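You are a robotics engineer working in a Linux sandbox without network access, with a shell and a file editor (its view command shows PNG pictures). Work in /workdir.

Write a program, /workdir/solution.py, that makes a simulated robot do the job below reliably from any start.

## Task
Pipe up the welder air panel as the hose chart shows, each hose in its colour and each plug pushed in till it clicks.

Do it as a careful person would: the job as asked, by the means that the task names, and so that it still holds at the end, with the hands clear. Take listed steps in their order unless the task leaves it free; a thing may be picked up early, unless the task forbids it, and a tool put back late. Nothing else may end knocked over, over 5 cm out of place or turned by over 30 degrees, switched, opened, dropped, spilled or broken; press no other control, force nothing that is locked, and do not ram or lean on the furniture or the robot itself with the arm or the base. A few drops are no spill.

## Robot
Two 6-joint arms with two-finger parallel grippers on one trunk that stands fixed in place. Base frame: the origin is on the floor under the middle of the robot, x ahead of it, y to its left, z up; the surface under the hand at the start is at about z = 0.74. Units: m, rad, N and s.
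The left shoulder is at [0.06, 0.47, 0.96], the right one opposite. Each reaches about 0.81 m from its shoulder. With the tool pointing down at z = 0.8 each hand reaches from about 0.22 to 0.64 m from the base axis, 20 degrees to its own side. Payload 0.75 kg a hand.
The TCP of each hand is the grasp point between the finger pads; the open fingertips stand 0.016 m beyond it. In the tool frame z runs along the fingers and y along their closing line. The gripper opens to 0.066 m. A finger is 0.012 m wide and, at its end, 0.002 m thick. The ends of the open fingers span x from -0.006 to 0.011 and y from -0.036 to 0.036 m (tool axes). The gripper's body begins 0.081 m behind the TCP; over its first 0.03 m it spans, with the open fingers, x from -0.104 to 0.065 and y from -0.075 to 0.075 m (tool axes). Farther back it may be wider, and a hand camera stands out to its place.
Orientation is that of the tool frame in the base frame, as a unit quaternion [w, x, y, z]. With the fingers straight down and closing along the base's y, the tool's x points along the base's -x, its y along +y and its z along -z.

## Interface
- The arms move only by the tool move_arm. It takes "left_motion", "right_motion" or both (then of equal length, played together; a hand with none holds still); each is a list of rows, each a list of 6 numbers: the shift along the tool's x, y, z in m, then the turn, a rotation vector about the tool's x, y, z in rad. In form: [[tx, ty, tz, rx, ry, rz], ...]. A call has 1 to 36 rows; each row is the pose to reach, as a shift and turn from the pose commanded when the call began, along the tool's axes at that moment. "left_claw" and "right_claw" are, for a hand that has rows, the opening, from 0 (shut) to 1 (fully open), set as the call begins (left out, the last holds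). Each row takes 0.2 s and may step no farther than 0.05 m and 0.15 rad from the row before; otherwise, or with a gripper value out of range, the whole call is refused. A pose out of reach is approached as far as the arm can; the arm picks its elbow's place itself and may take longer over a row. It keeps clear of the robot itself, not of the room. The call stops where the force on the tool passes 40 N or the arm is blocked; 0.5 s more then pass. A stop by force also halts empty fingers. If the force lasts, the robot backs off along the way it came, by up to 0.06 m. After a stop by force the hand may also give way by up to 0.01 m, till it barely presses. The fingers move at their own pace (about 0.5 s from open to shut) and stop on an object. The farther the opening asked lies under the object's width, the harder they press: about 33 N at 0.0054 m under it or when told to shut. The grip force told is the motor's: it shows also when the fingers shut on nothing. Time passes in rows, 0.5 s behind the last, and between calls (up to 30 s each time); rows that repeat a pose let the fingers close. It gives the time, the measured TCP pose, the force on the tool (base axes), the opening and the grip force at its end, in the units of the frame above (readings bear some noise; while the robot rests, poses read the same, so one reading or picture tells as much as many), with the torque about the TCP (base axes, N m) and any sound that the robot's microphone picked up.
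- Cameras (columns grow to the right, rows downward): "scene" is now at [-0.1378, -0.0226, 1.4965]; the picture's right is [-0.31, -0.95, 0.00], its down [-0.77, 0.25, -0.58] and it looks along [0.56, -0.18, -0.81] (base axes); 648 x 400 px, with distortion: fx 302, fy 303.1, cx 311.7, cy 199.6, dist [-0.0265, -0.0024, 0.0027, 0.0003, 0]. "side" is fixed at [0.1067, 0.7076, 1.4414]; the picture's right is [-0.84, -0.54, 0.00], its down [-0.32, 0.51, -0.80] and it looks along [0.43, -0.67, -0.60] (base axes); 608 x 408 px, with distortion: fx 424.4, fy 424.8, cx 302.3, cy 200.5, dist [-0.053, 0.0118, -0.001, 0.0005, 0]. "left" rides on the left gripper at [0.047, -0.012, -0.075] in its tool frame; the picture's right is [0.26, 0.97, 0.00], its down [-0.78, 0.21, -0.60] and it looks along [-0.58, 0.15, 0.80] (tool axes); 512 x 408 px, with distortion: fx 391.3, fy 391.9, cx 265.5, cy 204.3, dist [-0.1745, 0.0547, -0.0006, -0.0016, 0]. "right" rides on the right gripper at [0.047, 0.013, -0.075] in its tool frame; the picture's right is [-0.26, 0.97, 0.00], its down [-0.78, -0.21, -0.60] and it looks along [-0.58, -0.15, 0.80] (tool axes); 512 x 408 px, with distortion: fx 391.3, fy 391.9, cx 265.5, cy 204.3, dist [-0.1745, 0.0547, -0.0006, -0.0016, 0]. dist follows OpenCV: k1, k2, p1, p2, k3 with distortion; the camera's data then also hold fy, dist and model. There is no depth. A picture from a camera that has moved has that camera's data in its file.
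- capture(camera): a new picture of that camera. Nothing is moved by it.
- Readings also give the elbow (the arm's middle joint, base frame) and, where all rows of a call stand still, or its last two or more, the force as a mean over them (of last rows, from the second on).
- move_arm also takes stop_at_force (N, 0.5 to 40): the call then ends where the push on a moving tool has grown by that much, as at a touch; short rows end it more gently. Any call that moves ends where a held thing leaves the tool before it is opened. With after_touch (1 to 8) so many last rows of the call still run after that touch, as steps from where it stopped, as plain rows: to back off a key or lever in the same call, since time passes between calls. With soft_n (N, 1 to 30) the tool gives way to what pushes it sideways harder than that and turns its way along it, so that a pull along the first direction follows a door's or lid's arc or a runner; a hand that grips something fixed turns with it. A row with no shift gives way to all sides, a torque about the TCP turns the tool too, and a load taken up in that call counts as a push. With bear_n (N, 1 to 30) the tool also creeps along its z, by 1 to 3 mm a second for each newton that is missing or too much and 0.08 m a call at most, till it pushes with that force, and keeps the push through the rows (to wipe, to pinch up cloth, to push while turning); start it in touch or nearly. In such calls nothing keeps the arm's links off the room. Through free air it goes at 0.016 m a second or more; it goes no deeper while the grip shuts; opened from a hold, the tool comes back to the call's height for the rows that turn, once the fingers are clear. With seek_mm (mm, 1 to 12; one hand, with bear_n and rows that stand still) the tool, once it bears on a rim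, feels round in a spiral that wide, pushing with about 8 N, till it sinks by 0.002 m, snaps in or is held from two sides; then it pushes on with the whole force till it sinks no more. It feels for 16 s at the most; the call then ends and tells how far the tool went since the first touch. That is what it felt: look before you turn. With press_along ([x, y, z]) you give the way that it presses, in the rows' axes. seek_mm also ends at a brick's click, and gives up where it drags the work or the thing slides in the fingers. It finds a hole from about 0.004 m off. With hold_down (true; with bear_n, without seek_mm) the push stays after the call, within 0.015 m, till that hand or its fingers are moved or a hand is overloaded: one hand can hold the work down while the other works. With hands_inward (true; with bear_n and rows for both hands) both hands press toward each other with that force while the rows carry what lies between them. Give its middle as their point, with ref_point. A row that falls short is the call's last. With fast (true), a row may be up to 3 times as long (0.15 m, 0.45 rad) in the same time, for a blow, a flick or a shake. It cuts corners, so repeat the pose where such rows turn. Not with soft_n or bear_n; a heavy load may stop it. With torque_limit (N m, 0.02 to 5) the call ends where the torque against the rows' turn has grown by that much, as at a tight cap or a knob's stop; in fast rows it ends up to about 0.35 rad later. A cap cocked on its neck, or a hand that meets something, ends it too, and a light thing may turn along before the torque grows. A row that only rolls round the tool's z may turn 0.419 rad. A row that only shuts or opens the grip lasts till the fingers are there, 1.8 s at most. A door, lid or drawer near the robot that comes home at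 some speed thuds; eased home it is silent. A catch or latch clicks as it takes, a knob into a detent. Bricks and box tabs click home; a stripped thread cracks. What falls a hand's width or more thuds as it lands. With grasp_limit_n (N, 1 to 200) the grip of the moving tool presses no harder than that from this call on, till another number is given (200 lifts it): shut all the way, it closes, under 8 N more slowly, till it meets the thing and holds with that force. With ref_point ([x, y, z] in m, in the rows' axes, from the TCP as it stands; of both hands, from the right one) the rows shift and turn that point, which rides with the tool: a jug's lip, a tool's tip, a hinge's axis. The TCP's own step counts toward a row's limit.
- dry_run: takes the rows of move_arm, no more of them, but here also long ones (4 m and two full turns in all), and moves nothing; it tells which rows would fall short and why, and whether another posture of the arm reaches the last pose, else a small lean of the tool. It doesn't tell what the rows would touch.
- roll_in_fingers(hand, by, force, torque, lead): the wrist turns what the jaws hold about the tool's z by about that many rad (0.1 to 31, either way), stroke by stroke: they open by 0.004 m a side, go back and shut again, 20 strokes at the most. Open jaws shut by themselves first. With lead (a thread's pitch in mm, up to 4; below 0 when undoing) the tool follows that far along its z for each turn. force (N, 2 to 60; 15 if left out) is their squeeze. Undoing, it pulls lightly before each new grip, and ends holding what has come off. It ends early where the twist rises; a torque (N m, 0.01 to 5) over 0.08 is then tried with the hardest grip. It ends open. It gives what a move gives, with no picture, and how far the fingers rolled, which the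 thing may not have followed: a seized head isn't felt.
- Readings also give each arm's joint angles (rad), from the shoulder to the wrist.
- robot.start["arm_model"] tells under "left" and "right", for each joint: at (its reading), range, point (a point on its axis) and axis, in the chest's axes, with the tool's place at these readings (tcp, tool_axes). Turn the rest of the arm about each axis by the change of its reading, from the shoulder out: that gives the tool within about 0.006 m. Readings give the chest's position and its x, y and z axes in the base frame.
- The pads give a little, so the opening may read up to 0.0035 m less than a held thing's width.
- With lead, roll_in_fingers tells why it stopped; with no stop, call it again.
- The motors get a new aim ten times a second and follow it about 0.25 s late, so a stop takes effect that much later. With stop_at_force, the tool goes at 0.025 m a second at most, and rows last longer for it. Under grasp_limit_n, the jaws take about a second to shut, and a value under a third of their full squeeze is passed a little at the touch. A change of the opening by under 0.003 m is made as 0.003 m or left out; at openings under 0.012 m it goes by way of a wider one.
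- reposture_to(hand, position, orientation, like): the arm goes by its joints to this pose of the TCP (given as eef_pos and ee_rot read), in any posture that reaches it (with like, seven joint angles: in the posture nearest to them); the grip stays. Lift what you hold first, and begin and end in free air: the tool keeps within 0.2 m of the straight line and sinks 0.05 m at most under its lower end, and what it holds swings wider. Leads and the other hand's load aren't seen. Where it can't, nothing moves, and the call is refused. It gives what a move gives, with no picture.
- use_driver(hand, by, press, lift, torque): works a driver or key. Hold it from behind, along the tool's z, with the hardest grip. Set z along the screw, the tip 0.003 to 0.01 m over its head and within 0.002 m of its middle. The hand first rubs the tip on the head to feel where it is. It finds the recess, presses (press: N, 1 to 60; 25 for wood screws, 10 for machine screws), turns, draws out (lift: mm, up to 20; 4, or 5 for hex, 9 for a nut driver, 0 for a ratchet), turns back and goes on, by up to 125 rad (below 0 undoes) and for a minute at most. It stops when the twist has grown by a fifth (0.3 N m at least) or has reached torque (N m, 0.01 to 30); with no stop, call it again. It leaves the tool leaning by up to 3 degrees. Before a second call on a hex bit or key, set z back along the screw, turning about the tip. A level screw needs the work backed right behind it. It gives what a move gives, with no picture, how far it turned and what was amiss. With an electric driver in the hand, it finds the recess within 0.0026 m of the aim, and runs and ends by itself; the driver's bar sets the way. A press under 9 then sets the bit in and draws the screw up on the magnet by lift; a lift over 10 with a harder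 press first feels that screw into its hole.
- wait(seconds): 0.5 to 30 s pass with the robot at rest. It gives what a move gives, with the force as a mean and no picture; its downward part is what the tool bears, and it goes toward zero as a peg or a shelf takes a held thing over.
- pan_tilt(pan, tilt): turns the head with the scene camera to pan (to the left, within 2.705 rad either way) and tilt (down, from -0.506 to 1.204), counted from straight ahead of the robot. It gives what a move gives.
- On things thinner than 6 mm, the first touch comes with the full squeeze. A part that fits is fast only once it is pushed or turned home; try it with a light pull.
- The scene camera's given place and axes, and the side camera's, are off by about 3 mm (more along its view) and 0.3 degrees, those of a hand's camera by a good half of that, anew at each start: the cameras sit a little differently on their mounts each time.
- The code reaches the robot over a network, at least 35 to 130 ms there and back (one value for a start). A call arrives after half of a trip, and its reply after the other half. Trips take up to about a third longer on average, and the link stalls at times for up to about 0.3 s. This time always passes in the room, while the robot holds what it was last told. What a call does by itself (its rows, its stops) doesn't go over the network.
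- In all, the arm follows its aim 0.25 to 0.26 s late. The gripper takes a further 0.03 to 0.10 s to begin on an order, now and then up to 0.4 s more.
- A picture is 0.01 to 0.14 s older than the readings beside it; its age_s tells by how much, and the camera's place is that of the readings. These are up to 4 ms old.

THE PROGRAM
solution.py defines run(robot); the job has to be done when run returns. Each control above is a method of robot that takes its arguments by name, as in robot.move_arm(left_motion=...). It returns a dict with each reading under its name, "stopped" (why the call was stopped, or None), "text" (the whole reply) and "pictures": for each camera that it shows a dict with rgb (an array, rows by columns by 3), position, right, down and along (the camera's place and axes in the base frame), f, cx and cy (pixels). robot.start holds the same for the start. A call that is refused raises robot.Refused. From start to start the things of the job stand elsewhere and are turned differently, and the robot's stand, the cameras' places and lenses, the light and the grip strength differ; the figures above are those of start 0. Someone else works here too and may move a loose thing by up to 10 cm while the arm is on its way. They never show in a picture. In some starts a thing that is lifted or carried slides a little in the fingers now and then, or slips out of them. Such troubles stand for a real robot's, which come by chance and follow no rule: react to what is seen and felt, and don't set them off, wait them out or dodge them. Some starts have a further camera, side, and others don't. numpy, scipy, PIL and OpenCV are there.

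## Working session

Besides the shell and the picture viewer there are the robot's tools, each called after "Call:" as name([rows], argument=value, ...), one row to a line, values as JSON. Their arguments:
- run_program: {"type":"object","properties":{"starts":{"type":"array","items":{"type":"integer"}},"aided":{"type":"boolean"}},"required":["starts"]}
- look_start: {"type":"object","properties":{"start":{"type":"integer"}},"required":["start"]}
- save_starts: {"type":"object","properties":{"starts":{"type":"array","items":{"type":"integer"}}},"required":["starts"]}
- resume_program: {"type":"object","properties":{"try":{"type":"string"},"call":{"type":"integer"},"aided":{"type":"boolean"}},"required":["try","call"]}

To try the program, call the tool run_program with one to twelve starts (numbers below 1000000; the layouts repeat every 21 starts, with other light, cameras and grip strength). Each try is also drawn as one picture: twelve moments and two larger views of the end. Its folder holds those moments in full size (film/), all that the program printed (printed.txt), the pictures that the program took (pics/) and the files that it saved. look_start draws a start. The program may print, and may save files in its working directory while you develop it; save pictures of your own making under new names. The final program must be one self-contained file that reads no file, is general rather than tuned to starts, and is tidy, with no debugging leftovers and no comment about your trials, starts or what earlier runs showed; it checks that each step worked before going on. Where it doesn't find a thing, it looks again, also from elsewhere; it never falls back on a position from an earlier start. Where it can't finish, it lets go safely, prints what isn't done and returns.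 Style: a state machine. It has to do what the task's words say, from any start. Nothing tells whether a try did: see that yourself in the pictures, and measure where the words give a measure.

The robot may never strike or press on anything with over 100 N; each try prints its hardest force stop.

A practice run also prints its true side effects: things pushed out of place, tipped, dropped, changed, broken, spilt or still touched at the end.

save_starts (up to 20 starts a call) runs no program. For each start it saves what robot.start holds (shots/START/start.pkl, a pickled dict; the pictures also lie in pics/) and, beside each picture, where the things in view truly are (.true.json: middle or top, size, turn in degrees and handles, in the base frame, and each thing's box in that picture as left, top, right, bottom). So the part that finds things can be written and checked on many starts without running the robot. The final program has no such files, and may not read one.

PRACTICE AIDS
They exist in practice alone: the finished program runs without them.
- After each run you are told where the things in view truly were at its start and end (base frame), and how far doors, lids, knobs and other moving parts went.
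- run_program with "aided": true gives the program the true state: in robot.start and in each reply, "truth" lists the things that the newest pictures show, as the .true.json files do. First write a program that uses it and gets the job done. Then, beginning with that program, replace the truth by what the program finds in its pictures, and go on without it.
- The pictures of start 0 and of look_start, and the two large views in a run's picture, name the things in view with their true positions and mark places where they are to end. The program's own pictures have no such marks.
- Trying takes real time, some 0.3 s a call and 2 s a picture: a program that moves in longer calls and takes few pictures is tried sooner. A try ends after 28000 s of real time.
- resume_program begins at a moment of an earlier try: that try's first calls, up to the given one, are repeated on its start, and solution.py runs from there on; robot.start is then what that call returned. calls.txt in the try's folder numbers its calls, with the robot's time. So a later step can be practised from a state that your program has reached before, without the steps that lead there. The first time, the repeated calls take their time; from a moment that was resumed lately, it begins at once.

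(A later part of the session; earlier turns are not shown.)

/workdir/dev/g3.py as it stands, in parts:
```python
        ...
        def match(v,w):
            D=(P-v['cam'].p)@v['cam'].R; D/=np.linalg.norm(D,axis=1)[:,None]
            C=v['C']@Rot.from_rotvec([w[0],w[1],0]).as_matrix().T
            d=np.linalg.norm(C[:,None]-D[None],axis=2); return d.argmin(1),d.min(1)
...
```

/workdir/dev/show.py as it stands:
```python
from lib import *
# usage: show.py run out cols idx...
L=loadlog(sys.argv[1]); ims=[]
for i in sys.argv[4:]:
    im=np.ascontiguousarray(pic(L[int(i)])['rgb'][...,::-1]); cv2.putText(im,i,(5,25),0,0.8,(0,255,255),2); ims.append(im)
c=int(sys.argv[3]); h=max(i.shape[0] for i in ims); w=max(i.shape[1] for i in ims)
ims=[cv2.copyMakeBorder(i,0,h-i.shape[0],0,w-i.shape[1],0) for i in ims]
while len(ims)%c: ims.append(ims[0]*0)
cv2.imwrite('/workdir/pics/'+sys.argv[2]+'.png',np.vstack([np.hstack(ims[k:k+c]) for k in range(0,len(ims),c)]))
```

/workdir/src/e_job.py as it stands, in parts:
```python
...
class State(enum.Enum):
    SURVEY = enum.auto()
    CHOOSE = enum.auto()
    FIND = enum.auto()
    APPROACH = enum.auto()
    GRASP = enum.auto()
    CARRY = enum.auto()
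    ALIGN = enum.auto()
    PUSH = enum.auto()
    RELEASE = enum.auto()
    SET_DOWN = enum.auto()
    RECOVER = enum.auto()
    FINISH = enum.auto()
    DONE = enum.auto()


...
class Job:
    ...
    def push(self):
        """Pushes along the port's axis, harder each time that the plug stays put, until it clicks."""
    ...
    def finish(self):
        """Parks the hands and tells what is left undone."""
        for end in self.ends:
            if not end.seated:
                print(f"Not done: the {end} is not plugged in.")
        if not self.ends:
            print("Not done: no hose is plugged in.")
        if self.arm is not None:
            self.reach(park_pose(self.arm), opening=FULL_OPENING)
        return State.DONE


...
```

```bash
cd /workdir; cut -c1-170 runs/005_start1/trace.txt | sed -n '1,175p'
```

```text
SURVEY None t=0 #0 
    #1 reposture_to  
    #2 reposture_to  
    #3 pan_tilt  
    #4 capture scene 
       2 red [466.9 368.4 748.1] yaw 8 pitch -1 s 0.80  TRUE d[-2.2 -2.5 0.1] yaw 9 pitch 0
       1 red [459.9 416.1 748.1] yaw 9 pitch 2 s 0.79  TRUE d[-2.1 -1.7 0.1] yaw 9 pitch 0
       15 red [442.3 -166.3 748.1] yaw 4 pitch 2 s 0.78 
       12 red [440.2 -118.2 748.0] yaw 4 pitch 0 s 0.77 
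       0 blue [423.5 259.4 748.0] yaw -17 pitch 1 s 0.78  TRUE d[-1.5 -0.8 0.0] yaw -16 pitch 0
       3 blue [409.7 214.4 748.0] yaw -12 pitch 0 s 0.77  TRUE d[-2.3 0.1 0.0] yaw -16 pitch 0
       14 blue [498.2 -432.2 747.9] yaw -3 pitch 1 s 0.73 
       13 blue [502.9 -385.2 748.0] yaw -5 pitch 0 s 0.73 
       4 yellow [460.2 162.1 748.1] yaw 0 pitch 1 s 0.75  TRUE d[-2.8 -0.9 0.1] yaw 0 pitch 0
       7 yellow [461.8 116.1 748.0] yaw 3 pitch 0 s 0.75  TRUE d[-1.2 1.1 -0.0] yaw 0 pitch 0
       11 yellow [403.5 -274.5 748.0] yaw 9 pitch -1 s 0.75 
       9 yellow [393.0 -227.9 748.0] yaw 9 pitch -0 s 0.70 
       10 green [455.0 26.0 748.1] yaw 5 pitch -0 s 0.81  TRUE d[-2.0 -0.9 0.1] yaw 7 pitch 0
       8 green [448.9 74.1 748.1] yaw 10 pitch -0 s 0.79  TRUE d[-3.1 0.3 0.1] yaw 7 pitch 0
       6 black [421.9 -67.6 748.0] yaw 9 pitch 3 s 0.74  TRUE d[-2.1 0.5 0.0] yaw 7 pitch 0
       5 black [415.8 -20.0 747.9] yaw 10 pitch 1 s 0.69  TRUE d[-2.2 1.1 -0.1] yaw 7 pitch 0
    move r [337 -336 930] err [-1.5 -1.7 0.1] F [-6 -3 0] gap 66.0 q [0.45 -0.07 2.11 0.00 1.11 0.44]
  #6 look rings [13, 14, 15] 
       14 blue [499.4 -435.2 747.7] yaw -4 pitch 2 s 0.93 
       13 blue [503.9 -387.4 747.6] yaw -4 pitch 2 s 0.92 
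       9 yellow [391.5 -228.1 747.8] yaw 14 pitch 1 s 0.93 
    move r [338 -176 930] err [-0.7 0.4 -0.2] F [-5 -6 -2] gap 66.0 q [0.82 0.23 1.71 0.01 1.18 0.79]
  #8 look rings [10, 11, 12, 13, 14, 15] 
       12 red [437.6 -122.4 748.3] yaw 4 pitch 2 s 0.91 
       15 red [439.9 -170.7 748.3] yaw 4 pitch 2 s 0.90 
       9 yellow [390.9 -231.4 748.5] yaw 15 pitch 2 s 0.88 
       11 yellow [402.0 -278.2 748.3] yaw 15 pitch 1 s 0.87 
       5 black [412.3 -23.1 748.2] yaw 8 pitch 0 s 0.65  TRUE d[-5.7 -2.0 0.2] yaw 7 pitch 0
    move r [337 -29 930] err [-0.8 -3.8 -1.7] F [-6 -10 -2] gap 66.0 q [1.01 0.61 1.11 0.02 1.39 0.96]
  #10 look rings [6, 7, 8, 9, 10, 11] 
       12 red [437.7 -123.7 748.2] yaw 4 pitch 2 s 0.91 
       9 yellow [391.0 -233.0 747.7] yaw 12 pitch -1 s 0.90 
       10 green [452.1 22.9 748.1] yaw 8 pitch 1 s 0.91  TRUE d[-4.9 -4.0 0.1] yaw 7 pitch 0
       5 black [412.8 -24.9 748.2] yaw 8 pitch 2 s 0.80  TRUE d[-5.2 -3.7 0.2] yaw 7 pitch 0
       6 black [418.7 -72.9 748.0] yaw 8 pitch 1 s 0.75  TRUE d[-5.3 -4.8 -0.0] yaw 7 pitch 0
    move r [300 -470 970] err [-0.1 1.7 -0.4] F [7 1 -0] gap 66.0 q [0.01 -0.34 2.23 0.02 1.22 -0.04]
    move l [337 334 930] err [-2.3 1.5 0.2] F [-6 3 -0] gap 66.0 q [0.46 -0.07 2.10 -0.00 1.11 0.45]
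  #13 look rings [0, 1, 2] 
       2 red [468.5 365.4 747.5] yaw 10 pitch 1 s 0.92  TRUE d[-0.5 -5.4 -0.5] yaw 9 pitch 0
       1 red [460.6 413.2 747.5] yaw 10 pitch -0 s 0.92  TRUE d[-1.4 -4.6 -0.5] yaw 9 pitch 0
    move l [340 173 930] err [0.8 1.8 -1.1] F [-6 7 -1] gap 66.0 q [0.80 0.24 1.71 -0.01 1.19 0.82]
  #15 look rings [0, 1, 2, 3, 4, 5] 
       3 blue [411.0 209.3 747.4] yaw -16 pitch 1 s 0.90  TRUE d[-1.1 -4.9 -0.6] yaw -16 pitch 0
       0 blue [424.8 255.7 746.9] yaw -16 pitch -0 s 0.88  TRUE d[-0.2 -4.6 -1.1] yaw -16 pitch 0
       4 yellow [462.3 157.8 747.8] yaw 0 pitch 2 s 0.91  TRUE d[-0.7 -5.2 -0.2] yaw 0 pitch 0
       7 yellow [462.1 109.6 748.1] yaw 1 pitch 2 s 0.81  TRUE d[-0.9 -5.4 0.1] yaw 0 pitch 0
    move l [340 51 931] err [-1.3 0.5 -1.2] F [-6 10 -2] gap 66.0 q [0.94 0.47 1.35 0.09 1.21 0.94]
  #17 look rings [3, 4, 5, 6, 7, 8, 9] 
       12 red [413.7 -113.5 748.2] yaw 134 pitch 2 s 0.56 
       7 yellow [462.7 110.3 747.3] yaw -0 pitch -1 s 0.89  TRUE d[-0.3 -4.7 -0.7] yaw 0 pitch 0
       10 green [456.5 21.3 747.4] yaw 8 pitch 2 s 0.90  TRUE d[-0.5 -5.6 -0.6] yaw 7 pitch 0
       8 green [451.0 69.1 747.5] yaw 8 pitch 2 s 0.90  TRUE d[-1.0 -4.7 -0.5] yaw 7 pitch 0
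       5 black [416.4 -25.7 747.7] yaw 8 pitch 1 s 0.68  TRUE d[-1.6 -4.5 -0.3] yaw 7 pitch 0
CHOOSE  t=20 #17 
FIND red plug for port 13 t=20 #17 
    move l [300 470 970] err [1.3 -1.7 -0.3] F [8 -0 -0] gap 66.0 q [-0.00 -0.33 2.22 -0.00 1.26 0.04]
    move r [354 -97 885] err [-1.8 -1.2 -1.7] F [-5 -7 -1] gap 66.0 q [0.91 0.50 1.46 0.02 1.16 0.85]
  #20 look rings [8, 9, 10, 11, 12, 13] 
       15 red [441.8 -172.9 748.4] yaw 3 pitch 1 s 0.92 
      *12 red [440.1 -125.0 747.9] yaw 3 pitch 1 s 0.92 
       9 yellow [392.3 -233.5 748.1] yaw 12 pitch -1 s 0.88 
       11 yellow [403.5 -280.6 748.1] yaw 12 pitch 0 s 0.86 
       6 black [421.3 -73.8 748.0] yaw 7 pitch 0 s 0.83  TRUE d[-2.7 -5.6 0.0] yaw 7 pitch 0
APPROACH red plug for port 13 t=26 #20 
    move r [411 -127 795] err [-1.1 1.0 0.9] F [1 1 4] gap 39.0 q [0.92 0.56 1.77 -0.64 0.56 1.33]
  #22 look rings [10, 11] 
      *12 red [440.5 -124.6 748.3] yaw 3 pitch 1 s 0.95 
       15 red [441.8 -172.8 748.8] yaw 3 pitch 0 s 0.81 
GRASP red plug for port 13 t=28 #22 plan right b1 tilt 0.45 roll 0.00 pick 0.3 cost 0.6
    move r [430 -125 760] err [-0.2 -0.3 0.2] F [-5 -5 4] gap 27.0 q [0.89 0.67 1.71 -0.68 0.51 1.36]
    grip gap 14.4 force 32.7
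CARRY red plug for port 13 t=31 #24 
    move r [485 -217 804] err [-0.5 -1.8 -1.2] F [-6 -5 2] gap 14.4 q [0.68 0.57 1.73 -0.60 0.63 1.08]
ALIGN red plug for port 13 t=34 #25 roll -0.12
  #26 look rings [12] held [0.8 -2.2 -0.6] pitch 0.2 yaw 0.5 s 0.86 tip [-23.1 -2.9 0.1]
    move r [500 -216 803] err [-0.8 -0.3 -0.8] F [-7 -5 1] gap 14.4 q [0.67 0.60 1.67 -0.59 0.65 1.05]
    move r [500 -216 803] err [0.4 -0.3 0.0] F [6 5 -5] gap 14.4 q [0.67 0.60 1.67 -0.59 0.64 1.06]
  #29 look rings [12] held [0.7 -2.3 -0.6] pitch 0.0 yaw 0.6 s 0.82 tip [-6.8 -0.3 0.2]
PUSH red plug for port 13 t=37 #29 
    push tip [-0.2 -0.7 -1.0] F [-7.9 -5.9 1.4] gap 14.4 f 0
    push tip [2.6 -0.1 -1.3] F [-8.0 -5.1 1.0] gap 14.4 f 0
    push tip [4.3 0.8 -0.9] F [-9.6 -5.6 1.8] gap 14.4 f 0
    push tip [5.7 0.4 -0.7] F [-11.8 -4.8 3.7] gap 14.4 f 4
    push tip [8.7 0.4 -1.0] F [-12.7 -5.4 2.2] gap 14.4 f 8
    push tip [10.5 0.4 -0.8] F [-15.5 -6.2 2.2] gap 14.4 f 8
    push tip [11.9 0.3 -0.9] F [-21.5 -6.2 1.9] gap 14.4 f 12
    push tip [12.7 0.2 -0.9] F [-26.7 -7.3 3.3] gap 14.4 f 16
    push tip [15.0 0.2 -0.3] F [-19.0 0.7 -4.1] gap 14.5 f 20
    #39 move_arm  heard: snap
    push tip [16.6 0.1 -0.5] F [-25.1 -6.4 0.6] gap 14.4 f 20
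  #40 look rings [14] held [0.8 -2.4 -0.4] pitch 0.5 yaw -0.0 s 0.74 tip [17.0 -0.7 -0.4]
RELEASE red plug for port 13 t=45 #40 
    move r [523 -216 803] err [0.0 0.7 -0.5] F [1 2 1] gap 14.4 q [0.64 0.65 1.57 -0.55 0.67 0.97]
    grip gap 27.4 force 0.1
    move r [493 -211 870] err [-1.5 0.6 -0.8] F [8 6 -4] gap 27.4 q [0.69 0.47 1.63 -0.49 0.80 0.94]
CHOOSE  t=49 #43 
FIND red plug for port 16 t=49 #43 
    move r [453 -260 885] err [0.7 -0.3 -0.1] F [0 0 -6] gap 66.0 q [0.49 0.41 1.59 0.02 1.11 0.45]
  #45 look rings [13, 14, 15] 
       14 blue [494.4 -441.6 748.4] yaw -6 pitch 0 s 0.90 
    move r [376 -183 938] err [0.3 -0.6 -1.6] F [0 1 -5] gap 66.0 q [0.74 0.29 1.60 0.03 1.22 0.68]
  #47 look rings [10, 11, 13, 14] 
      *15 red [513.8 -159.7 747.7] yaw 45 pitch -1 s 0.91 
APPROACH red plug for port 16 t=52 #47 
approach, red plug for port 16: the pose is out of reach
  #48 look rings [10, 11, 13, 14] 
RECOVER red plug for port 16 t=52 #48 
    move r [376 -183 937] err [-0.1 -0.3 0.1] F [1 1 -0] gap 66.0 q [0.74 0.29 1.59 0.02 1.23 0.68]
    move r [361 -183 982] err [-0.4 0.6 -2.7] F [8 7 0] gap 66.0 q [0.76 0.22 1.55 0.02 1.35 0.71]
CHOOSE  t=55 #50 
FIND red plug for port 16 t=55 #50 
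    move r [454 -143 885] err [-0.3 -1.5 -0.9] F [-8 -6 -1] gap 66.0 q [0.69 0.63 1.23 0.02 1.25 0.64]
  #52 look rings [10, 11] 
      *15 red [513.2 -159.9 747.6] yaw 45 pitch -2 s 0.94 
APPROACH red plug for port 16 t=57 #52 
    #53 reposture_to  
    move r [482 -191 875] err [0.0 -0.9 -0.6] F [6 5 -5] gap 66.0 q [0.50 0.33 2.03 -1.49 -0.24 1.26]
    move r [482 -191 785] err [2.4 1.5 8.8] F [-13 -8 15] gap 38.5 q [0.50 0.55 2.03 -0.67 -0.37 0.41]
  #56 look rings [10, 11] 
      *15 red [514.7 -157.5 748.6] yaw 46 pitch 2 s 0.85 
GRASP red plug for port 16 t=63 #56 plan right b-1 tilt 0.85 roll 0.00 pick 60.0 cost 60.3
    #57 move_arm  stopped in row 4 (right hand): the force on the tool passed its limit at 49 N (the readings are from after the stop); the commanded pose is now the meas
    move r [504 -168 758] err [-6.7 -13.8 28.9] F [-16 -10 14] gap 25.4 q [0.50 0.61 1.99 -0.58 -0.43 0.32]
grasp, red plug for port 16: the move was stopped: stopped in row 4 (right hand): the force on the tool passed its limit at 49 N (the readings are from after the stop); t
  #58 look rings [10] 
RECOVER red plug for port 16 t=65 #58 
    move r [496 -182 788] err [-0.2 1.1 3.5] F [-4 -2 1] gap 25.9 q [0.50 0.60 2.00 -0.58 -0.43 0.32]
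    move r [461 -200 870] err [1.3 0.8 7.6] F [6 3 -6] gap 26.5 q [0.50 0.29 2.17 -0.80 -0.34 0.54]
CHOOSE  t=68 #60 
FIND red plug for port 16 t=68 #60 
    #61 reposture_to  
    move r [455 -141 885] err [-0.1 -0.1 -1.4] F [-10 -8 -0] gap 65.5 q [0.70 0.64 1.20 0.02 1.27 0.64]
  #63 look rings [10, 11] 
      *15 red [510.8 -158.0 747.1] yaw 47 pitch -2 s 0.91 
       6 black [540.9 -150.7 747.8] yaw 175 pitch -1 s 0.51 
APPROACH red plug for port 16 t=72 #63 
approach, red plug for port 16: the pose is out of reach
  #64 look rings [10, 11, 12] 
RECOVER red plug for port 16 t=72 #64 
    move r [455 -140 884] err [-0.4 -0.5 -0.2] F [-5 -5 -2] gap 65.5 q [0.70 0.64 1.20 0.03 1.28 0.64]
    move r [440 -141 929] err [0.0 -0.2 -1.4] F [11 9 -0] gap 65.5 q [0.71 0.56 1.19 0.03 1.36 0.66]
CHOOSE  t=74 #66 
FIND red plug for port 16 t=74 #66 
    move r [451 -141 884] err [0.1 -1.8 1.3] F [0 1 3] gap 65.5 q [0.70 0.62 1.24 0.02 1.25 0.64]
  #68 look rings [10, 11] 
      *15 red [510.9 -157.9 747.3] yaw 47 pitch -1 s 0.91 
APPROACH red plug for port 16 t=76 #68 
approach, red plug for port 16: the pose is out of reach
  #69 look rings [10, 11] 
RECOVER red plug for port 16 t=76 #69 
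    move r [451 -143 885] err [-0.7 -0.8 -0.2] F [-3 -2 -2] gap 65.5 q [0.70 0.62 1.24 0.02 1.25 0.64]
    move r [436 -143 930] err [1.5 0.3 -2.1] F [10 8 0] gap 65.5 q [0.72 0.54 1.23 0.02 1.34 0.66]
CHOOSE  t=78 #71 
FIND red plug for port 16 t=78 #71 
    move r [451 -141 884] err [0.3 -0.2 0.1] F [-9 -8 -0] gap 65.5 q [0.70 0.63 1.22 0.02 1.27 0.65]
  #73 look rings [10, 11] 
      *15 red [510.5 -157.9 748.0] yaw 47 pitch -1 s 0.91 
       6 black [540.2 -149.6 748.0] yaw 172 pitch 0 s 0.51 
APPROACH red plug for port 16 t=79 #73 
approach, red plug for port 16: the pose is out of reach
  #74 look rings [10, 11, 12] 
RECOVER red plug for port 16 t=79 #74 
    move r [452 -141 884] err [-0.2 -0.5 0.9] F [-6 -6 -2] gap 65.5 q [0.70 0.63 1.22 0.02 1.27 0.65]
    move r [437 -141 930] err [2.1 1.0 -2.0] F [10 9 0] gap 65.5 q [0.72 0.56 1.19 0.02 1.36 0.66]
CHOOSE  t=82 #76 
FIND red plug for port 16 t=82 #76 
    move r [451 -141 885] err [0.7 -0.6 -1.0] F [1 1 4] gap 65.5 q [0.70 0.62 1.23 0.02 1.25 0.64]
  #78 look rings [10, 11] 
      *15 red [510.5 -157.8 747.7] yaw 47 pitch -1 s 0.92 
APPROACH red plug for port 16 t=83 #78 
```

```bash
cd /workdir; cat > dev/tr.py <<'E'
import sys,re
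# compact trace: tr.py RUN [from_t to_t]
run=sys.argv[1]; lo,hi=(float(sys.argv[2]),float(sys.argv[3])) if len(sys.argv)>3 else (0,1e9)
t=0; out=[]; push=[]
for l in open('/workdir/runs/%s/trace.txt'%run):
    l=l.rstrip(); m=re.search(r' t=(\d+) #',l)
    if m: t=int(m.group(1))
    if not lo<=t<=hi: continue
    s=l.strip()
    if s.startswith('push tip'):
        m=re.match(r'push tip \[(\S+) (\S+) (\S+)\] F \[(\S+) .* f (\S+)',s); push.append('%s(%s,%s)f%s/%d'%(m.group(1),m.group(2),m.group(3),m.group(5),-float(m.group(4)))); continue
    if 'heard' in s and push: push.append('<'+s.split('heard:')[1].strip()[:30]+'>'); continue
    if push: out.append('   push '+' '.join(push)); push=[]
    if s.startswith(('GRASP','SET_DOWN','Not done','Traceback','File','INSPECT')) or re.match(r'[a-z_]+, ',s): out.append(s[:140].replace('plug for port ',''))
    elif s.startswith('grip gap') and 'force 0.' not in s: out[-1]+=' '+s[5:]
    elif s.startswith('*'): out.append('   '+s[:130])
    elif 'held' in s and 'look' in s: out.append('   '+s.replace('look rings ','')[:150])
    elif 'move_arm' in s: out.append('   '+s[:120])
print('\n'.join(out))
E
python dev/tr.py 005_start1 84 200; echo ----; python dev/tr.py 005_start13 20 200 | head -70
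```

```text
   *3 blue [411.5 209.4 746.8] yaw -16 pitch 2 s 0.91  TRUE d[-0.6 -4.9 -1.2] yaw -16 pitch 0
   *3 blue [412.6 209.3 747.7] yaw -17 pitch 1 s 0.88  TRUE d[0.6 -4.9 -0.3] yaw -16 pitch 0
GRASP blue 4 t=95 #86 plan left b1 tilt 0.65 roll 0.16 pick 2.1 cost 2.3 gap 15.0 force 33.3
   #93 [0, 3] held [2.4 -1.4 -0.3] pitch -1.2 yaw -1.2 s 0.76 tip [-24.7 0.5 -5.3] TRUE d[0.2 -6.3 1.2] yaw 0 pitch 2
   #98 [1, 3] held [2.6 -1.4 -0.8] pitch -0.4 yaw -1.1 s 0.78 tip [-8.0 -1.0 -0.1] TRUE d[-0.2 -6.6 1.0] yaw 1 pitch 2
   push 0.3(4.2,-6.1)f0/7 0.5(-1.5,-3.0)f0/6 0.6(-1.8,-3.4)f4/3 0.9(-0.7,-2.6)f8/11 5.6(0.0,0.7)f12/7 10.3(0.0,0.8)f12/16 12.5(-0.3,-0.9)f12/22 <snap> 15.8(-0.5,-1.7)f16/25
   #107 [1, 2, 4] held [3.1 -1.4 -1.0] pitch -2.4 yaw 0.4 s 0.80 tip [15.7 0.6 -0.1] TRUE d[-0.3 -6.8 1.5] yaw 1 pitch -2
Not done: the blue 1 is not plugged in.
Not done: the red 2 is not plugged in.
Not done: the red 3 is not plugged in.
Not done: the yellow 5 is not plugged in.
Not done: the yellow 8 is not plugged in.
Not done: the black 6 is not plugged in.
Not done: the black 7 is not plugged in.
Not done: the green 9 is not plugged in.
Not done: the green 11 is not plugged in.
Not done: the yellow 10 is not plugged in.
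Not done: the yellow 12 is not plugged in.
Not done: the red 16 is not plugged in.
Not done: the blue 14 is not plugged in.
Not done: the blue 15 is not plugged in.
----
   *12 red [506.7 -215.5 748.6] yaw 5 pitch 1 s 0.94
GRASP red 13 t=27 #22 plan right b1 tilt 0.45 roll -0.08 pick 0.9 cost 1.4 gap 14.9 force 32.7
   #26 [12, 15] held [0.7 -0.1 -1.7] pitch 0.5 yaw -0.7 s 0.81 tip [-24.1 -0.6 -1.0]
   #28 [12, 14] held [0.9 -0.1 -1.7] pitch 0.1 yaw -0.5 s 0.81 tip [-7.0 -0.7 -0.3]
   push -1.3(-0.1,-1.0)f0/8 0.5(0.6,-0.5)f0/9 3.5(0.5,0.5)f4/9 5.1(0.7,0.3)f4/13 7.3(0.7,0.1)f8/15 9.9(0.7,0.2)f8/15 10.9(0.6,-0.1)f8/21 11.6(0.7,-0.3)f12/24 12.3(0.5,-0.3)f16/25 14.2(0.7,-0.1)f20/26 <snap> 16.7(0.3,-0.0)f24/32
   #40 [14] held [1.0 -0.3 -1.5] pitch -0.1 yaw -0.7 s 0.77 tip [17.4 -0.3 -0.2]
   *15 red [521.9 -252.7 747.9] yaw 35 pitch 1 s 0.89
   *15 red [523.0 -252.1 749.5] yaw 37 pitch -0 s 0.77
GRASP red 16 t=57 #51 plan right b-1 tilt 0.85 roll -0.16 pick 16.1 cost 17.4
   #52 move_arm  stopped in row 6 (right hand): the force on the tool passed its limit at 40 N (the readings are from after
grasp, red 16: the move was stopped: stopped in row 6 (right hand): the force on the tool passed its limit at 40 N (the readin
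   *15 red [538.3 -255.4 747.1] yaw 32 pitch -0 s 0.88
approach, red 16: the pose is out of reach
   *15 red [537.7 -255.0 747.8] yaw 33 pitch 0 s 0.88
approach, red 16: the pose is out of reach
   *15 red [537.7 -255.0 747.7] yaw 33 pitch 0 s 0.87
approach, red 16: the pose is out of reach
   *15 red [537.4 -254.7 749.0] yaw 34 pitch 4 s 0.88
   *15 red [537.5 -254.3 750.1] yaw 34 pitch 2 s 0.78
GRASP red 16 t=84 #77 plan right b-1 tilt 0.85 roll -0.16 pick 20.4 cost 21.7 gap 14.6 force 33.0
   #84 [] held [2.5 -0.1 -0.1] pitch 0.2 yaw -0.7 s 0.78 tip [-19.0 -4.5 0.6]
   #89 [15] held [2.3 -0.1 0.3] pitch -0.5 yaw -0.7 s 0.77 tip [-7.8 1.6 -7.0]
   #93 [] held [2.6 -0.0 -0.2] pitch 0.3 yaw -0.9 s 0.76 tip [-5.9 0.2 -0.5]
   push -1.0(-2.5,-0.8)f0/15 1.6(0.3,-0.1)f0/8 3.5(-0.4,-0.3)f0/11 4.4(-0.0,-0.5)f4/16 6.3(-0.0,-0.4)f8/14 8.7(-0.1,-0.4)f12/16 9.7(-0.0,-0.6)f12/25 10.8(-0.3,-0.9)f16/31
   #102 move_arm  stopped in row 1 (right hand): the force on the tool passed its limit at 40 N (the readings are from afte
   push 12.9(-0.2,-0.8)f20/5
push, red 16: the plug did not click
   #103 [14] held [2.6 -0.0 -0.5] pitch -2.1 yaw -1.0 s 0.83 tip [13.6 -0.1 0.5]
SET_DOWN red 16 t=109 #103
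   #104 move_arm  stopped in row 4 (right hand): the held thing left the tool; the commanded pose is now the measured one
   *3 blue [481.9 129.2 747.9] yaw -8 pitch 1 s 0.90  TRUE d[2.9 1.1 -0.1] yaw -9 pitch 0
   *3 blue [483.2 128.4 748.3] yaw -9 pitch 0 s 0.92  TRUE d[4.2 0.3 0.3] yaw -9 pitch 0
GRASP blue 4 t=123 #112 plan left b1 tilt 0.45 roll 0.00 pick 0.4 cost 0.4 gap 14.6 force 33.0
   #116 [3] held [1.7 0.3 -1.7] pitch -0.4 yaw 0.5 s 0.84 tip [-21.2 3.3 -2.6] TRUE d[3.1 1.2 1.3] yaw 0 pitch 1
   #121 [3] held [1.8 0.2 -1.9] pitch -0.3 yaw 0.5 s 0.80 tip [-7.9 0.2 -2.5] TRUE d[3.2 0.5 1.4] yaw -1 pitch 0
   #124 [3] held [1.6 0.3 -1.8] pitch -0.8 yaw 0.5 s 0.81 tip [-7.1 0.1 -1.2] TRUE d[3.1 0.3 1.4] yaw -1 pitch 0
   push 0.2(2.5,-3.9)f0/9 3.5(0.2,0.1)f0/7 5.6(0.4,-1.0)f0/14 8.1(0.4,-1.6)f4/9 9.2(0.3,-1.5)f4/16 10.4(0.3,-1.3)f8/19 11.0(0.3,-1.7)f12/20 11.3(0.2,-1.7)f16/28 11.8(0.0,-1.5)f20/30 12.5(0.2,-1.4)f24/32 15.4(0.0,-1.0)f28/33 <snap | stopped in row 1 (left > 18.3(0.3,-0.9)f28/-3
   #137 [4] held [3.2 0.2 -2.5] pitch -2.4 yaw 0.6 s 0.80 tip [16.9 0.2 -0.3] TRUE d[3.1 0.4 1.6] yaw 0 pitch -1
Not done: the blue 1 is not plugged in.
Not done: the red 2 is not plugged in.
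Not done: the red 3 is not plugged in.
Not done: the yellow 5 is not plugged in.
Not done: the yellow 8 is not plugged in.
Not done: the black 6 is not plugged in.
Not done: the black 7 is not plugged in.
Not done: the green 9 is not plugged in.
Not done: the green 11 is not plugged in.
Not done: the yellow 10 is not plugged in.
Not done: the yellow 12 is not plugged in.
Not done: the red 16 is not plugged in.
Not done: the blue 14 is not plugged in.
Not done: the blue 15 is not plugged in.
```

```bash
cd /workdir/dev; python show.py 005_start1 a 3 20 29 40 47 56 112
```

```text
(no output)
```

View /workdir/pics/a.png

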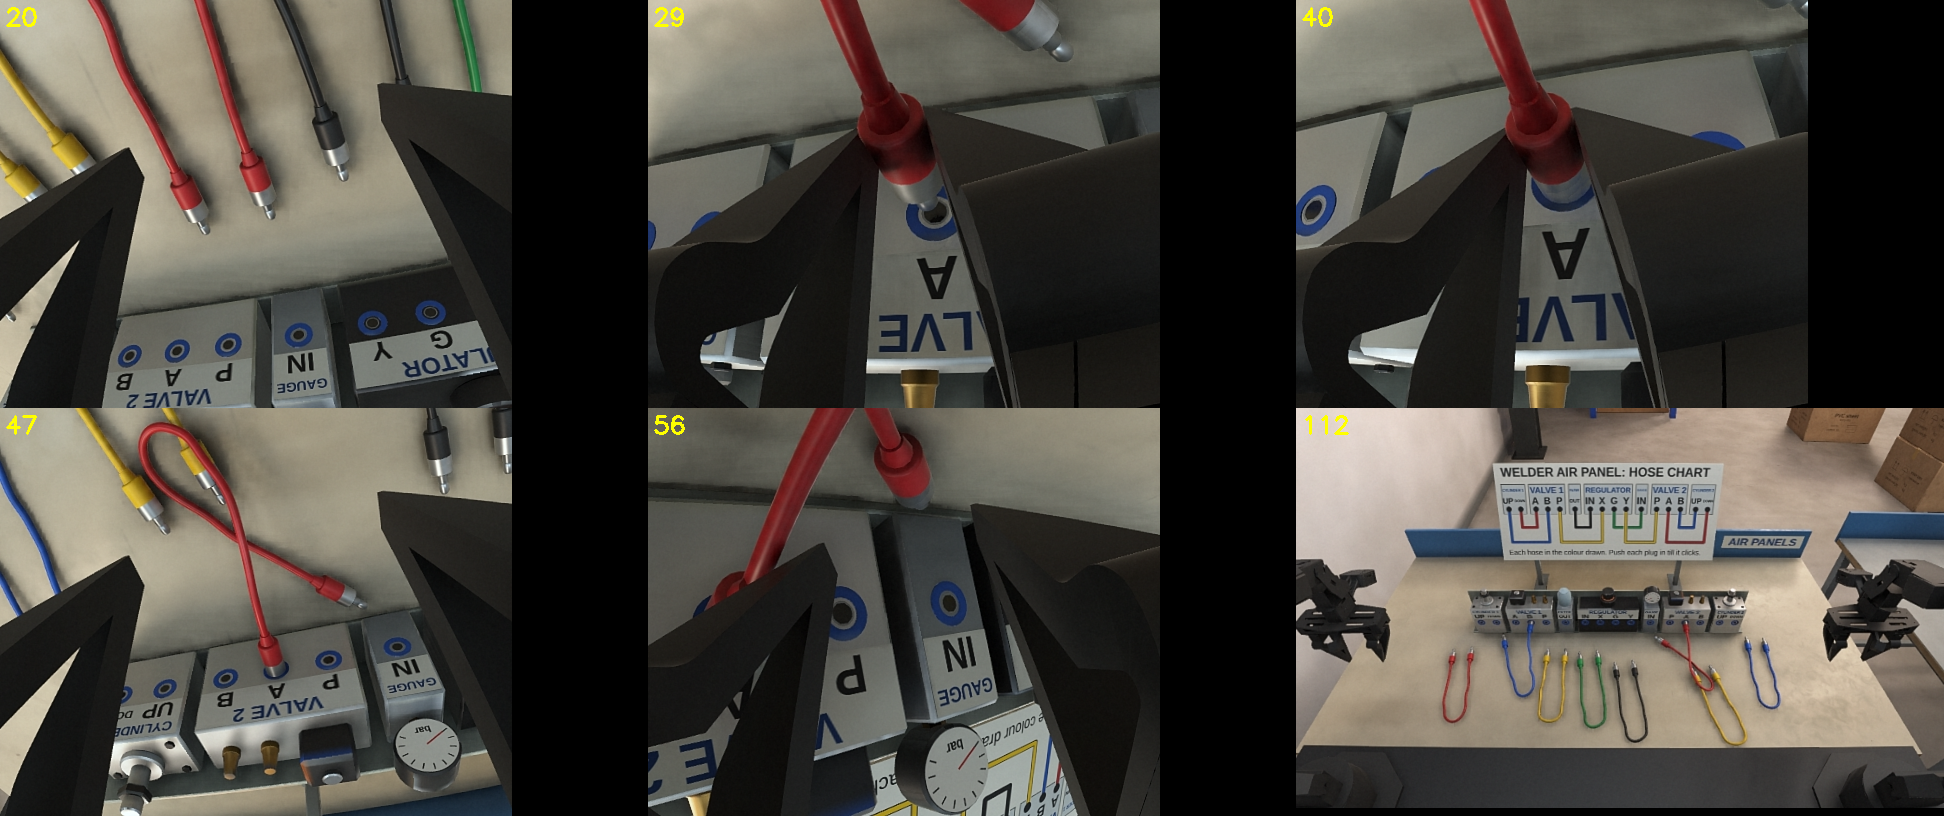

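```bash
cd /workdir; sed -i "s/'Not done',//" dev/tr.py; python dev/tr.py 005_start0 20 300 | head -60; echo; python dev/tr.py 005_start5 20 300 | cut -c1-230| head -70
```

```text
   *12 red [443.8 -138.9 748.7] yaw -12 pitch 1 s 0.93
GRASP red 13 t=28 #22 plan right b1 tilt 0.45 roll 0.00 pick 0.2 cost 0.2 gap 14.4 force 32.6
   #27 [12] held [-0.1 0.9 -1.3] pitch -0.3 yaw -0.0 s 0.75 tip [-23.5 -1.3 -0.1]
   #30 [12] held [0.1 0.9 -1.9] pitch 0.1 yaw 0.2 s 0.79 tip [-6.9 -0.7 -0.4]
   push -0.3(-2.0,-1.4)f0/12 -0.5(-1.4,-3.1)f0/16 -0.6(-0.8,-3.3)f4/10 -0.3(-0.8,-3.1)f8/6 -0.2(-0.6,-3.0)f12/19 -0.1(-0.5,-2.8)f16/22 -0.1(-0.5,-2.2)f20/22 -0.0(-0.4,-2.2)f24/23 0.1(-0.4,-2.1)f28/27 0.4(-0.1,-1.6)f32/31
push, red 13: the plug did not click
   #41 [12] held [0.4 0.9 -2.5] pitch 2.9 yaw 0.2 s 0.76 tip [-0.0 -1.1 -2.8]
SET_DOWN red 13 t=47 #41
   *12 red [465.2 -182.5 747.8] yaw 6 pitch 1 s 0.92
   *12 red [464.4 -182.7 749.0] yaw 6 pitch 1 s 0.94
GRASP red 13 t=58 #48 plan right b1 tilt 0.45 roll -0.08 pick 0.5 cost 0.5 gap 14.6 force 33.3
   #52 [12] held [0.6 0.7 -2.4] pitch 0.4 yaw -0.3 s 0.82 tip [-23.1 -0.4 -1.8]
   #55 [12] held [0.5 0.7 -2.4] pitch -0.0 yaw 0.2 s 0.79 tip [-7.2 1.1 0.0]
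   push -1.0(-1.3,-1.5)f0/9 -0.2(-0.9,-1.9)f0/13 -0.1(-0.4,-2.9)f4/21 -0.2(-0.0,-3.3)f8/17 -0.1(-0.0,-3.1)f12/18 0.3(0.1,-2.5)f16/17 0.4(0.3,-2.3)f20/23 0.6(0.5,-2.0)f24/25 0.9(0.6,-1.7)f28/28 1.3(1.0,-1.2)f32/33
push, red 13: the plug did not click
   #66 [12, 14] held [1.3 0.6 -2.9] pitch 3.9 yaw -0.1 s 0.77 tip [0.9 -0.4 -3.0]
SET_DOWN red 13 t=75 #66
   *15 red [483.6 -217.1 748.1] yaw 15 pitch 2 s 0.91
   *15 red [482.3 -216.9 749.9] yaw 14 pitch -1 s 0.92
GRASP red 16 t=88 #75 plan right b1 tilt 0.35 roll -0.08 pick 2.9 cost 3.1 gap 14.6 force 33.4
   #79 [15] held [1.0 0.5 0.2] pitch 0.8 yaw 0.3 s 0.80 tip [-20.8 -0.4 -0.2]
   #82 [15] held [0.9 0.5 0.4] pitch 0.3 yaw 0.8 s 0.80 tip [-6.3 0.6 0.2]
   push -0.6(-0.4,-1.0)f0/10 -0.3(-0.5,-1.8)f0/12 -0.1(-0.4,-2.2)f4/16 -0.1(-0.2,-2.5)f8/19 -0.0(-0.1,-2.5)f12/18 0.2(0.1,-2.3)f16/20 0.3(0.3,-2.1)f20/25 0.5(-0.0,-1.9)f24/28 0.7(0.2,-1.6)f28/38 0.8(0.2,-1.4)f32/38
push, red 16: the plug did not click
   #93 [] held [1.1 0.4 0.4] pitch 2.7 yaw 0.3 s 0.80 tip [1.2 -0.1 -3.1]
SET_DOWN red 16 t=105 #93
   *4 yellow [367.7 162.2 747.0] yaw 35 pitch 3 s 0.89  TRUE d[5.5 0.7 -1.0] yaw 34 pitch 0
   *4 yellow [364.9 162.9 749.0] yaw 34 pitch 1 s 0.84  TRUE d[2.8 1.5 1.0] yaw 34 pitch 0
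GRASP yellow 5 t=119 #101 plan left b1 tilt 0.55 roll 0.00 pick 0.0 cost 0.0 gap 14.6 force 32.9
   #106 [4] held [-0.4 0.9 3.7] pitch 0.3 yaw 0.6 s 0.50 tip [-21.8 4.5 -5.5] TRUE d[-3.5 4.1 -0.2] yaw -1 pitch 1
   #111 [] held [-5.1 -1.1 2.0] pitch 2.1 yaw -0.9 s 0.64 tip [-6.0 -1.4 1.1] TRUE d[-0.5 2.4 3.2] yaw -2 pitch 1
   #113 [] held [-5.6 -1.1 2.8] pitch -0.8 yaw -1.8 s 0.59 tip [-6.7 -0.9 1.8] TRUE d[0.8 1.7 3.3] yaw 0 pitch -2
   #117 [] held [-7.0 -0.7 5.0] pitch -1.8 yaw -1.8 s 0.58 tip [-3.5 0.7 -0.6] TRUE d[2.9 2.9 1.9] yaw 1 pitch 1
   push -1.0(-0.0,-1.7)f0/7 -0.3(-0.0,-1.4)f0/10 -0.1(-0.3,-1.7)f4/14 0.1(-0.8,-1.7)f8/17 0.3(-1.2,-1.6)f12/19 0.3(-1.2,-1.4)f16/21 1.8(-1.1,-0.1)f20/22 2.7(-1.0,-0.0)f24/34 4.7(-1.0,1.4)f28/35 10.4(-0.1,6.3)f32/33 22.1(1.3,13.7)f32/27
   #129 move_arm  stopped in row 3 (left hand): the force on the tool passed its limit at 40 N (the readings are from after
   push 25.0(0.2,12.2)f32/-6
push, yellow 5: the plug did not click
   #130 [2, 3, 5] held [12.3 -0.3 -5.1] pitch 19.6 yaw -1.6 s 0.88 tip [4.0 0.4 -1.1] TRUE d[2.4 3.7 2.7] yaw 3 pitch 20
SET_DOWN yellow 5 t=147 #130
   *7 yellow [467.9 99.4 748.2] yaw -7 pitch -1 s 0.86  TRUE d[3.9 2.3 0.2] yaw -7 pitch 0
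   *7 yellow [468.6 99.8 748.7] yaw -6 pitch 1 s 0.87  TRUE d[4.6 2.7 0.7] yaw -7 pitch 0
GRASP yellow 8 t=161 #137 plan left b1 tilt 0.65 roll 0.00 pick 0.5 cost 0.9 gap 0.0 force 26.2
grasp, yellow 8: the fingers closed to 0.0 mm, which is not the sleeve alone
   *7 yellow [468.9 92.2 747.9] yaw -12 pitch -2 s 0.89  TRUE d[3.9 3.0 -0.1] yaw -13 pitch 0
   *7 yellow [467.6 92.3 749.4] yaw -11 pitch -4 s 0.66  TRUE d[2.5 3.1 1.4] yaw -13 pitch 0
GRASP yellow 8 t=176 #149 plan left b1 tilt 0.65 roll 0.08 pick 0.6 cost 1.0 gap 13.7 force 33.0
grasp, yellow 8: the fingers closed to 13.7 mm, which is not the sleeve alone
   *4 yellow [480.9 145.5 748.6] yaw -9 pitch 1 s 0.92  TRUE d[2.9 3.3 0.6] yaw -10 pitch 0
   *4 yellow [480.9 145.3 749.1] yaw -9 pitch -0 s 0.90  TRUE d[2.9 3.2 1.1] yaw -10 pitch 0
GRASP yellow 5 t=189 #161 plan left b1 tilt 0.45 roll 0.08 pick 0.6 cost 0.6 gap 14.2 force 32.5
   #168 [] held [4.8 -0.4 4.2] pitch 0.1 yaw 1.4 s 0.88 tip [-23.4 -1.3 10.0] TRUE d[1.6 3.5 1.3] yaw 1 pitch -1
   #173 [2, 5] held [5.1 -0.4 3.7] pitch 0.3 yaw 1.4 s 0.86 tip [-5.7 -3.1 10.1] TRUE d[1.1 3.9 1.7] yaw -1 pitch -1
   #178 [2, 5] held [5.0 -0.3 3.9] pitch 0.4 yaw 1.6 s 0.89 tip [-5.7 -1.1 8.1] TRUE d[1.1 4.5 1.7] yaw 0 pitch -1
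   #183 [2, 5] held [5.2 -0.4 3.6] pitch 0.3 yaw 1.4 s 0.85 tip [-5.0 -1.4 8.3] TRUE d[0.7 3.5 1.7] yaw -1 pitch -1
   #188 [2, 5] held [5.1 -0.4 3.8] pitch 0.2 yaw 1.4 s 0.83 tip [-4.9 -1.2 7.5] TRUE d[1.9 3.5 0.9] yaw 0 pitch -1
   #193 [2, 5] held [5.2 -0.4 3.6] pitch 0.3 yaw 1.3 s 0.82 tip [-4.6 -1.1 7.8] TRUE d[1.2 3.6 1.2] yaw -1 pitch -1
align, yellow 5: the plug could not be lined up with its port
   #198 [2, 5] held [5.2 -0.4 3.5] pitch 0.4 yaw 1.1 s 0.80 tip [-5.8 -1.1 6.3] TRUE d[1.0 3.8 1.9] yaw -1 pitch -1
SET_DOWN yellow 5 t=226 #198

   *12 red [486.8 -222.6 748.4] yaw 12 pitch 1 s 0.94
GRASP red 13 t=28 #22 plan right b1 tilt 0.45 roll -0.16 pick 1.9 cost 2.3 gap 14.9 force 32.9
   #26 [12, 15] held [0.7 0.6 -2.0] pitch 0.7 yaw -0.0 s 0.84 tip [-23.8 -0.1 1.5]
   #30 [12] held [0.7 0.6 -2.1] pitch 0.6 yaw 0.1 s 0.80 tip [-7.1 -0.7 -0.6]
   push -0.5(-0.5,-0.5)f0/7 1.7(0.2,0.1)f0/7 4.4(0.8,0.3)f4/13 7.3(0.8,0.3)f4/14 9.0(0.7,0.4)f4/15 9.8(0.8,0.3)f8/21 10.5(0.8,-0.0)f12/22 11.3(0.9,-0.2)f16/28 11.7(0.9,-0.4)f20/30 13.5(1.0,-0.6)f24/28 <snap> 16.1(0.7,-0.3)f28/33
   #42 [14] held [0.7 0.5 -2.0] pitch -0.5 yaw -0.3 s 0.84 tip [16.5 0.1 0.2]
   *15 red [529.2 -270.5 748.1] yaw 38 pitch -0 s 0.92
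   #52 move_arm  stopped in row 4 (right hand): the force on the tool passed its limit at 41 N (the readings are from after
approach, red 16: the move was stopped: stopped in row 4 (right hand): the force on the tool passed its limit at 41 N (the rea
   *15 red [529.4 -270.9 747.3] yaw 38 pitch -1 s 0.92
   #61 move_arm  stopped in row 4 (right hand): the force on the tool passed its limit at 43 N (the readings are from after
approach, red 16: the move was stopped: stopped in row 4 (right hand): the force on the tool passed its limit at 43 N (the rea
   *15 red [529.4 -270.9 747.6] yaw 38 pitch -1 s 0.90
   #70 move_arm  stopped in row 4 (right hand): the force on the tool passed its limit at 42 N (the readings are from after
approach, red 16: the move was stopped: stopped in row 4 (right hand): the force on the tool passed its limit at 42 N (the rea
   *15 red [529.3 -270.7 748.2] yaw 39 pitch 0 s 0.92
   #78 move_arm  stopped in row 3 (right hand): the force on the tool passed its limit at 46 N (the readings are from after
approach, red 16: the move was stopped: stopped in row 3 (right hand): the force on the tool passed its limit at 46 N (the rea
   *15 red [529.7 -270.7 747.5] yaw 39 pitch 1 s 0.91
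   #86 move_arm  stopped in row 4 (right hand): the force on the tool passed its limit at 50 N (the readings are from after
approach, red 16: the move was stopped: stopped in row 4 (right hand): the force on the tool passed its limit at 50 N (the rea
   *15 red [529.6 -270.7 747.9] yaw 39 pitch 0 s 0.90
   #95 move_arm  stopped in row 4 (right hand): the force on the tool passed its limit at 40 N (the readings are from after
approach, red 16: the move was stopped: stopped in row 4 (right hand): the force on the tool passed its limit at 40 N (the rea
   *4 yellow [386.2 64.5 747.4] yaw 14 pitch -2 s 0.91  TRUE d[-0.9 3.7 -0.6] yaw 14 pitch 0
   *4 yellow [387.0 65.3 747.9] yaw 14 pitch 2 s 0.94  TRUE d[-0.0 4.5 -0.1] yaw 14 pitch 0
GRASP yellow 5 t=130 #104 plan left b1 tilt 0.55 roll 0.00 pick 0.0 cost 0.0 gap 14.4 force 32.5
   #108 [4] held [-0.7 0.8 -1.6] pitch -0.8 yaw 0.3 s 0.79 tip [-24.0 3.1 -2.7] TRUE d[-0.4 4.7 0.9] yaw 0 pitch 2
   #113 [4] held [-0.9 0.8 -1.9] pitch -0.4 yaw 0.0 s 0.76 tip [-9.3 -0.7 -3.7] TRUE d[-1.3 5.2 0.9] yaw 0 pitch 2
   #116 [4] held [-0.5 0.7 -2.8] pitch -1.2 yaw -0.1 s 0.79 tip [-8.7 -1.6 1.1] TRUE d[-1.6 4.1 2.1] yaw 0 pitch 1
   #121 [4] held [-1.5 1.0 -1.8] pitch -1.9 yaw -0.8 s 0.81 tip [-7.8 -0.0 -2.2] TRUE d[-1.4 4.6 1.8] yaw 1 pitch 2
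   #125 [4] held [-1.5 0.9 -2.3] pitch -1.0 yaw -0.1 s 0.76 tip [-8.3 -0.2 -1.2] TRUE d[-1.6 3.5 1.5] yaw 1 pitch 3
   push -1.7(2.1,-4.8)f0/8 -0.7(0.6,-3.0)f0/0 -0.8(0.5,-1.3)f4/13 -0.6(0.2,-1.8)f8/20 -0.6(0.3,-1.3)f12/24 -0.5(0.3,-1.3)f16/18 -0.4(0.3,-1.4)f20/28 -0.3(0.3,-1.5)f24/29 -0.1(0.3,-1.4)f28/23 -0.1(0.2,-1.4)f32/32
push, yellow 5: the plug did not click
   #136 [4] held [-1.7 0.9 -2.4] pitch -1.0 yaw 0.6 s 0.80 tip [-0.2 -0.3 -1.3] TRUE d[-0.5 4.6 1.0] yaw 1 pitch 2
SET_DOWN yellow 5 t=160 #136
   *7 yellow [464.0 -31.5 748.3] yaw -11 pitch 1 s 0.93  TRUE d[0.9 4.3 0.3] yaw -12 pitch 0
   *7 yellow [462.4 -45.7 748.4] yaw -18 pitch -1 s 0.83  TRUE d[-0.6 -1.0 0.4] yaw -17 pitch 0
   *7 yellow [463.4 -53.5 748.1] yaw -17 pitch -0 s 0.93  TRUE d[1.4 3.2 0.1] yaw -19 pitch 0
GRASP yellow 8 t=176 #146 plan right b1 tilt 0.55 roll 0.00 pick 0.1 cost 0.1 gap 14.4 force 33.1
   #150 [7] held [-2.5 0.3 -0.7] pitch -1.1 yaw -0.6 s 0.77 tip [-22.0 -1.8 -1.6] TRUE d[1.5 2.7 0.4] yaw -1 pitch 0
   #154 [7] held [-2.8 0.2 -0.2] pitch -0.6 yaw -0.7 s 0.81 tip [-6.5 -0.3 -1.2] TRUE d[1.9 2.9 0.5] yaw 0 pitch 1
   push -0.6(0.4,-1.3)f0/9 0.4(-1.2,-2.3)f0/7 0.6(-0.6,-2.6)f4/14 0.9(-0.1,-2.3)f8/6 0.9(0.0,-2.2)f12/14 1.2(-0.0,-2.0)f16/15 1.3(-0.1,-1.8)f20/14 8.7(-0.8,3.4)f24/13 12.2(-0.1,1.9)f24/29 14.0(0.1,1.1)f24/31 <snap> 17.1(-0.0,0.8)f
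   #166 [6, 9] held [-0.6 0.4 -2.3] pitch 2.1 yaw -0.7 s 0.79 tip [14.9 0.0 -0.4] TRUE d[0.4 3.3 0.0] yaw 1 pitch 1
```

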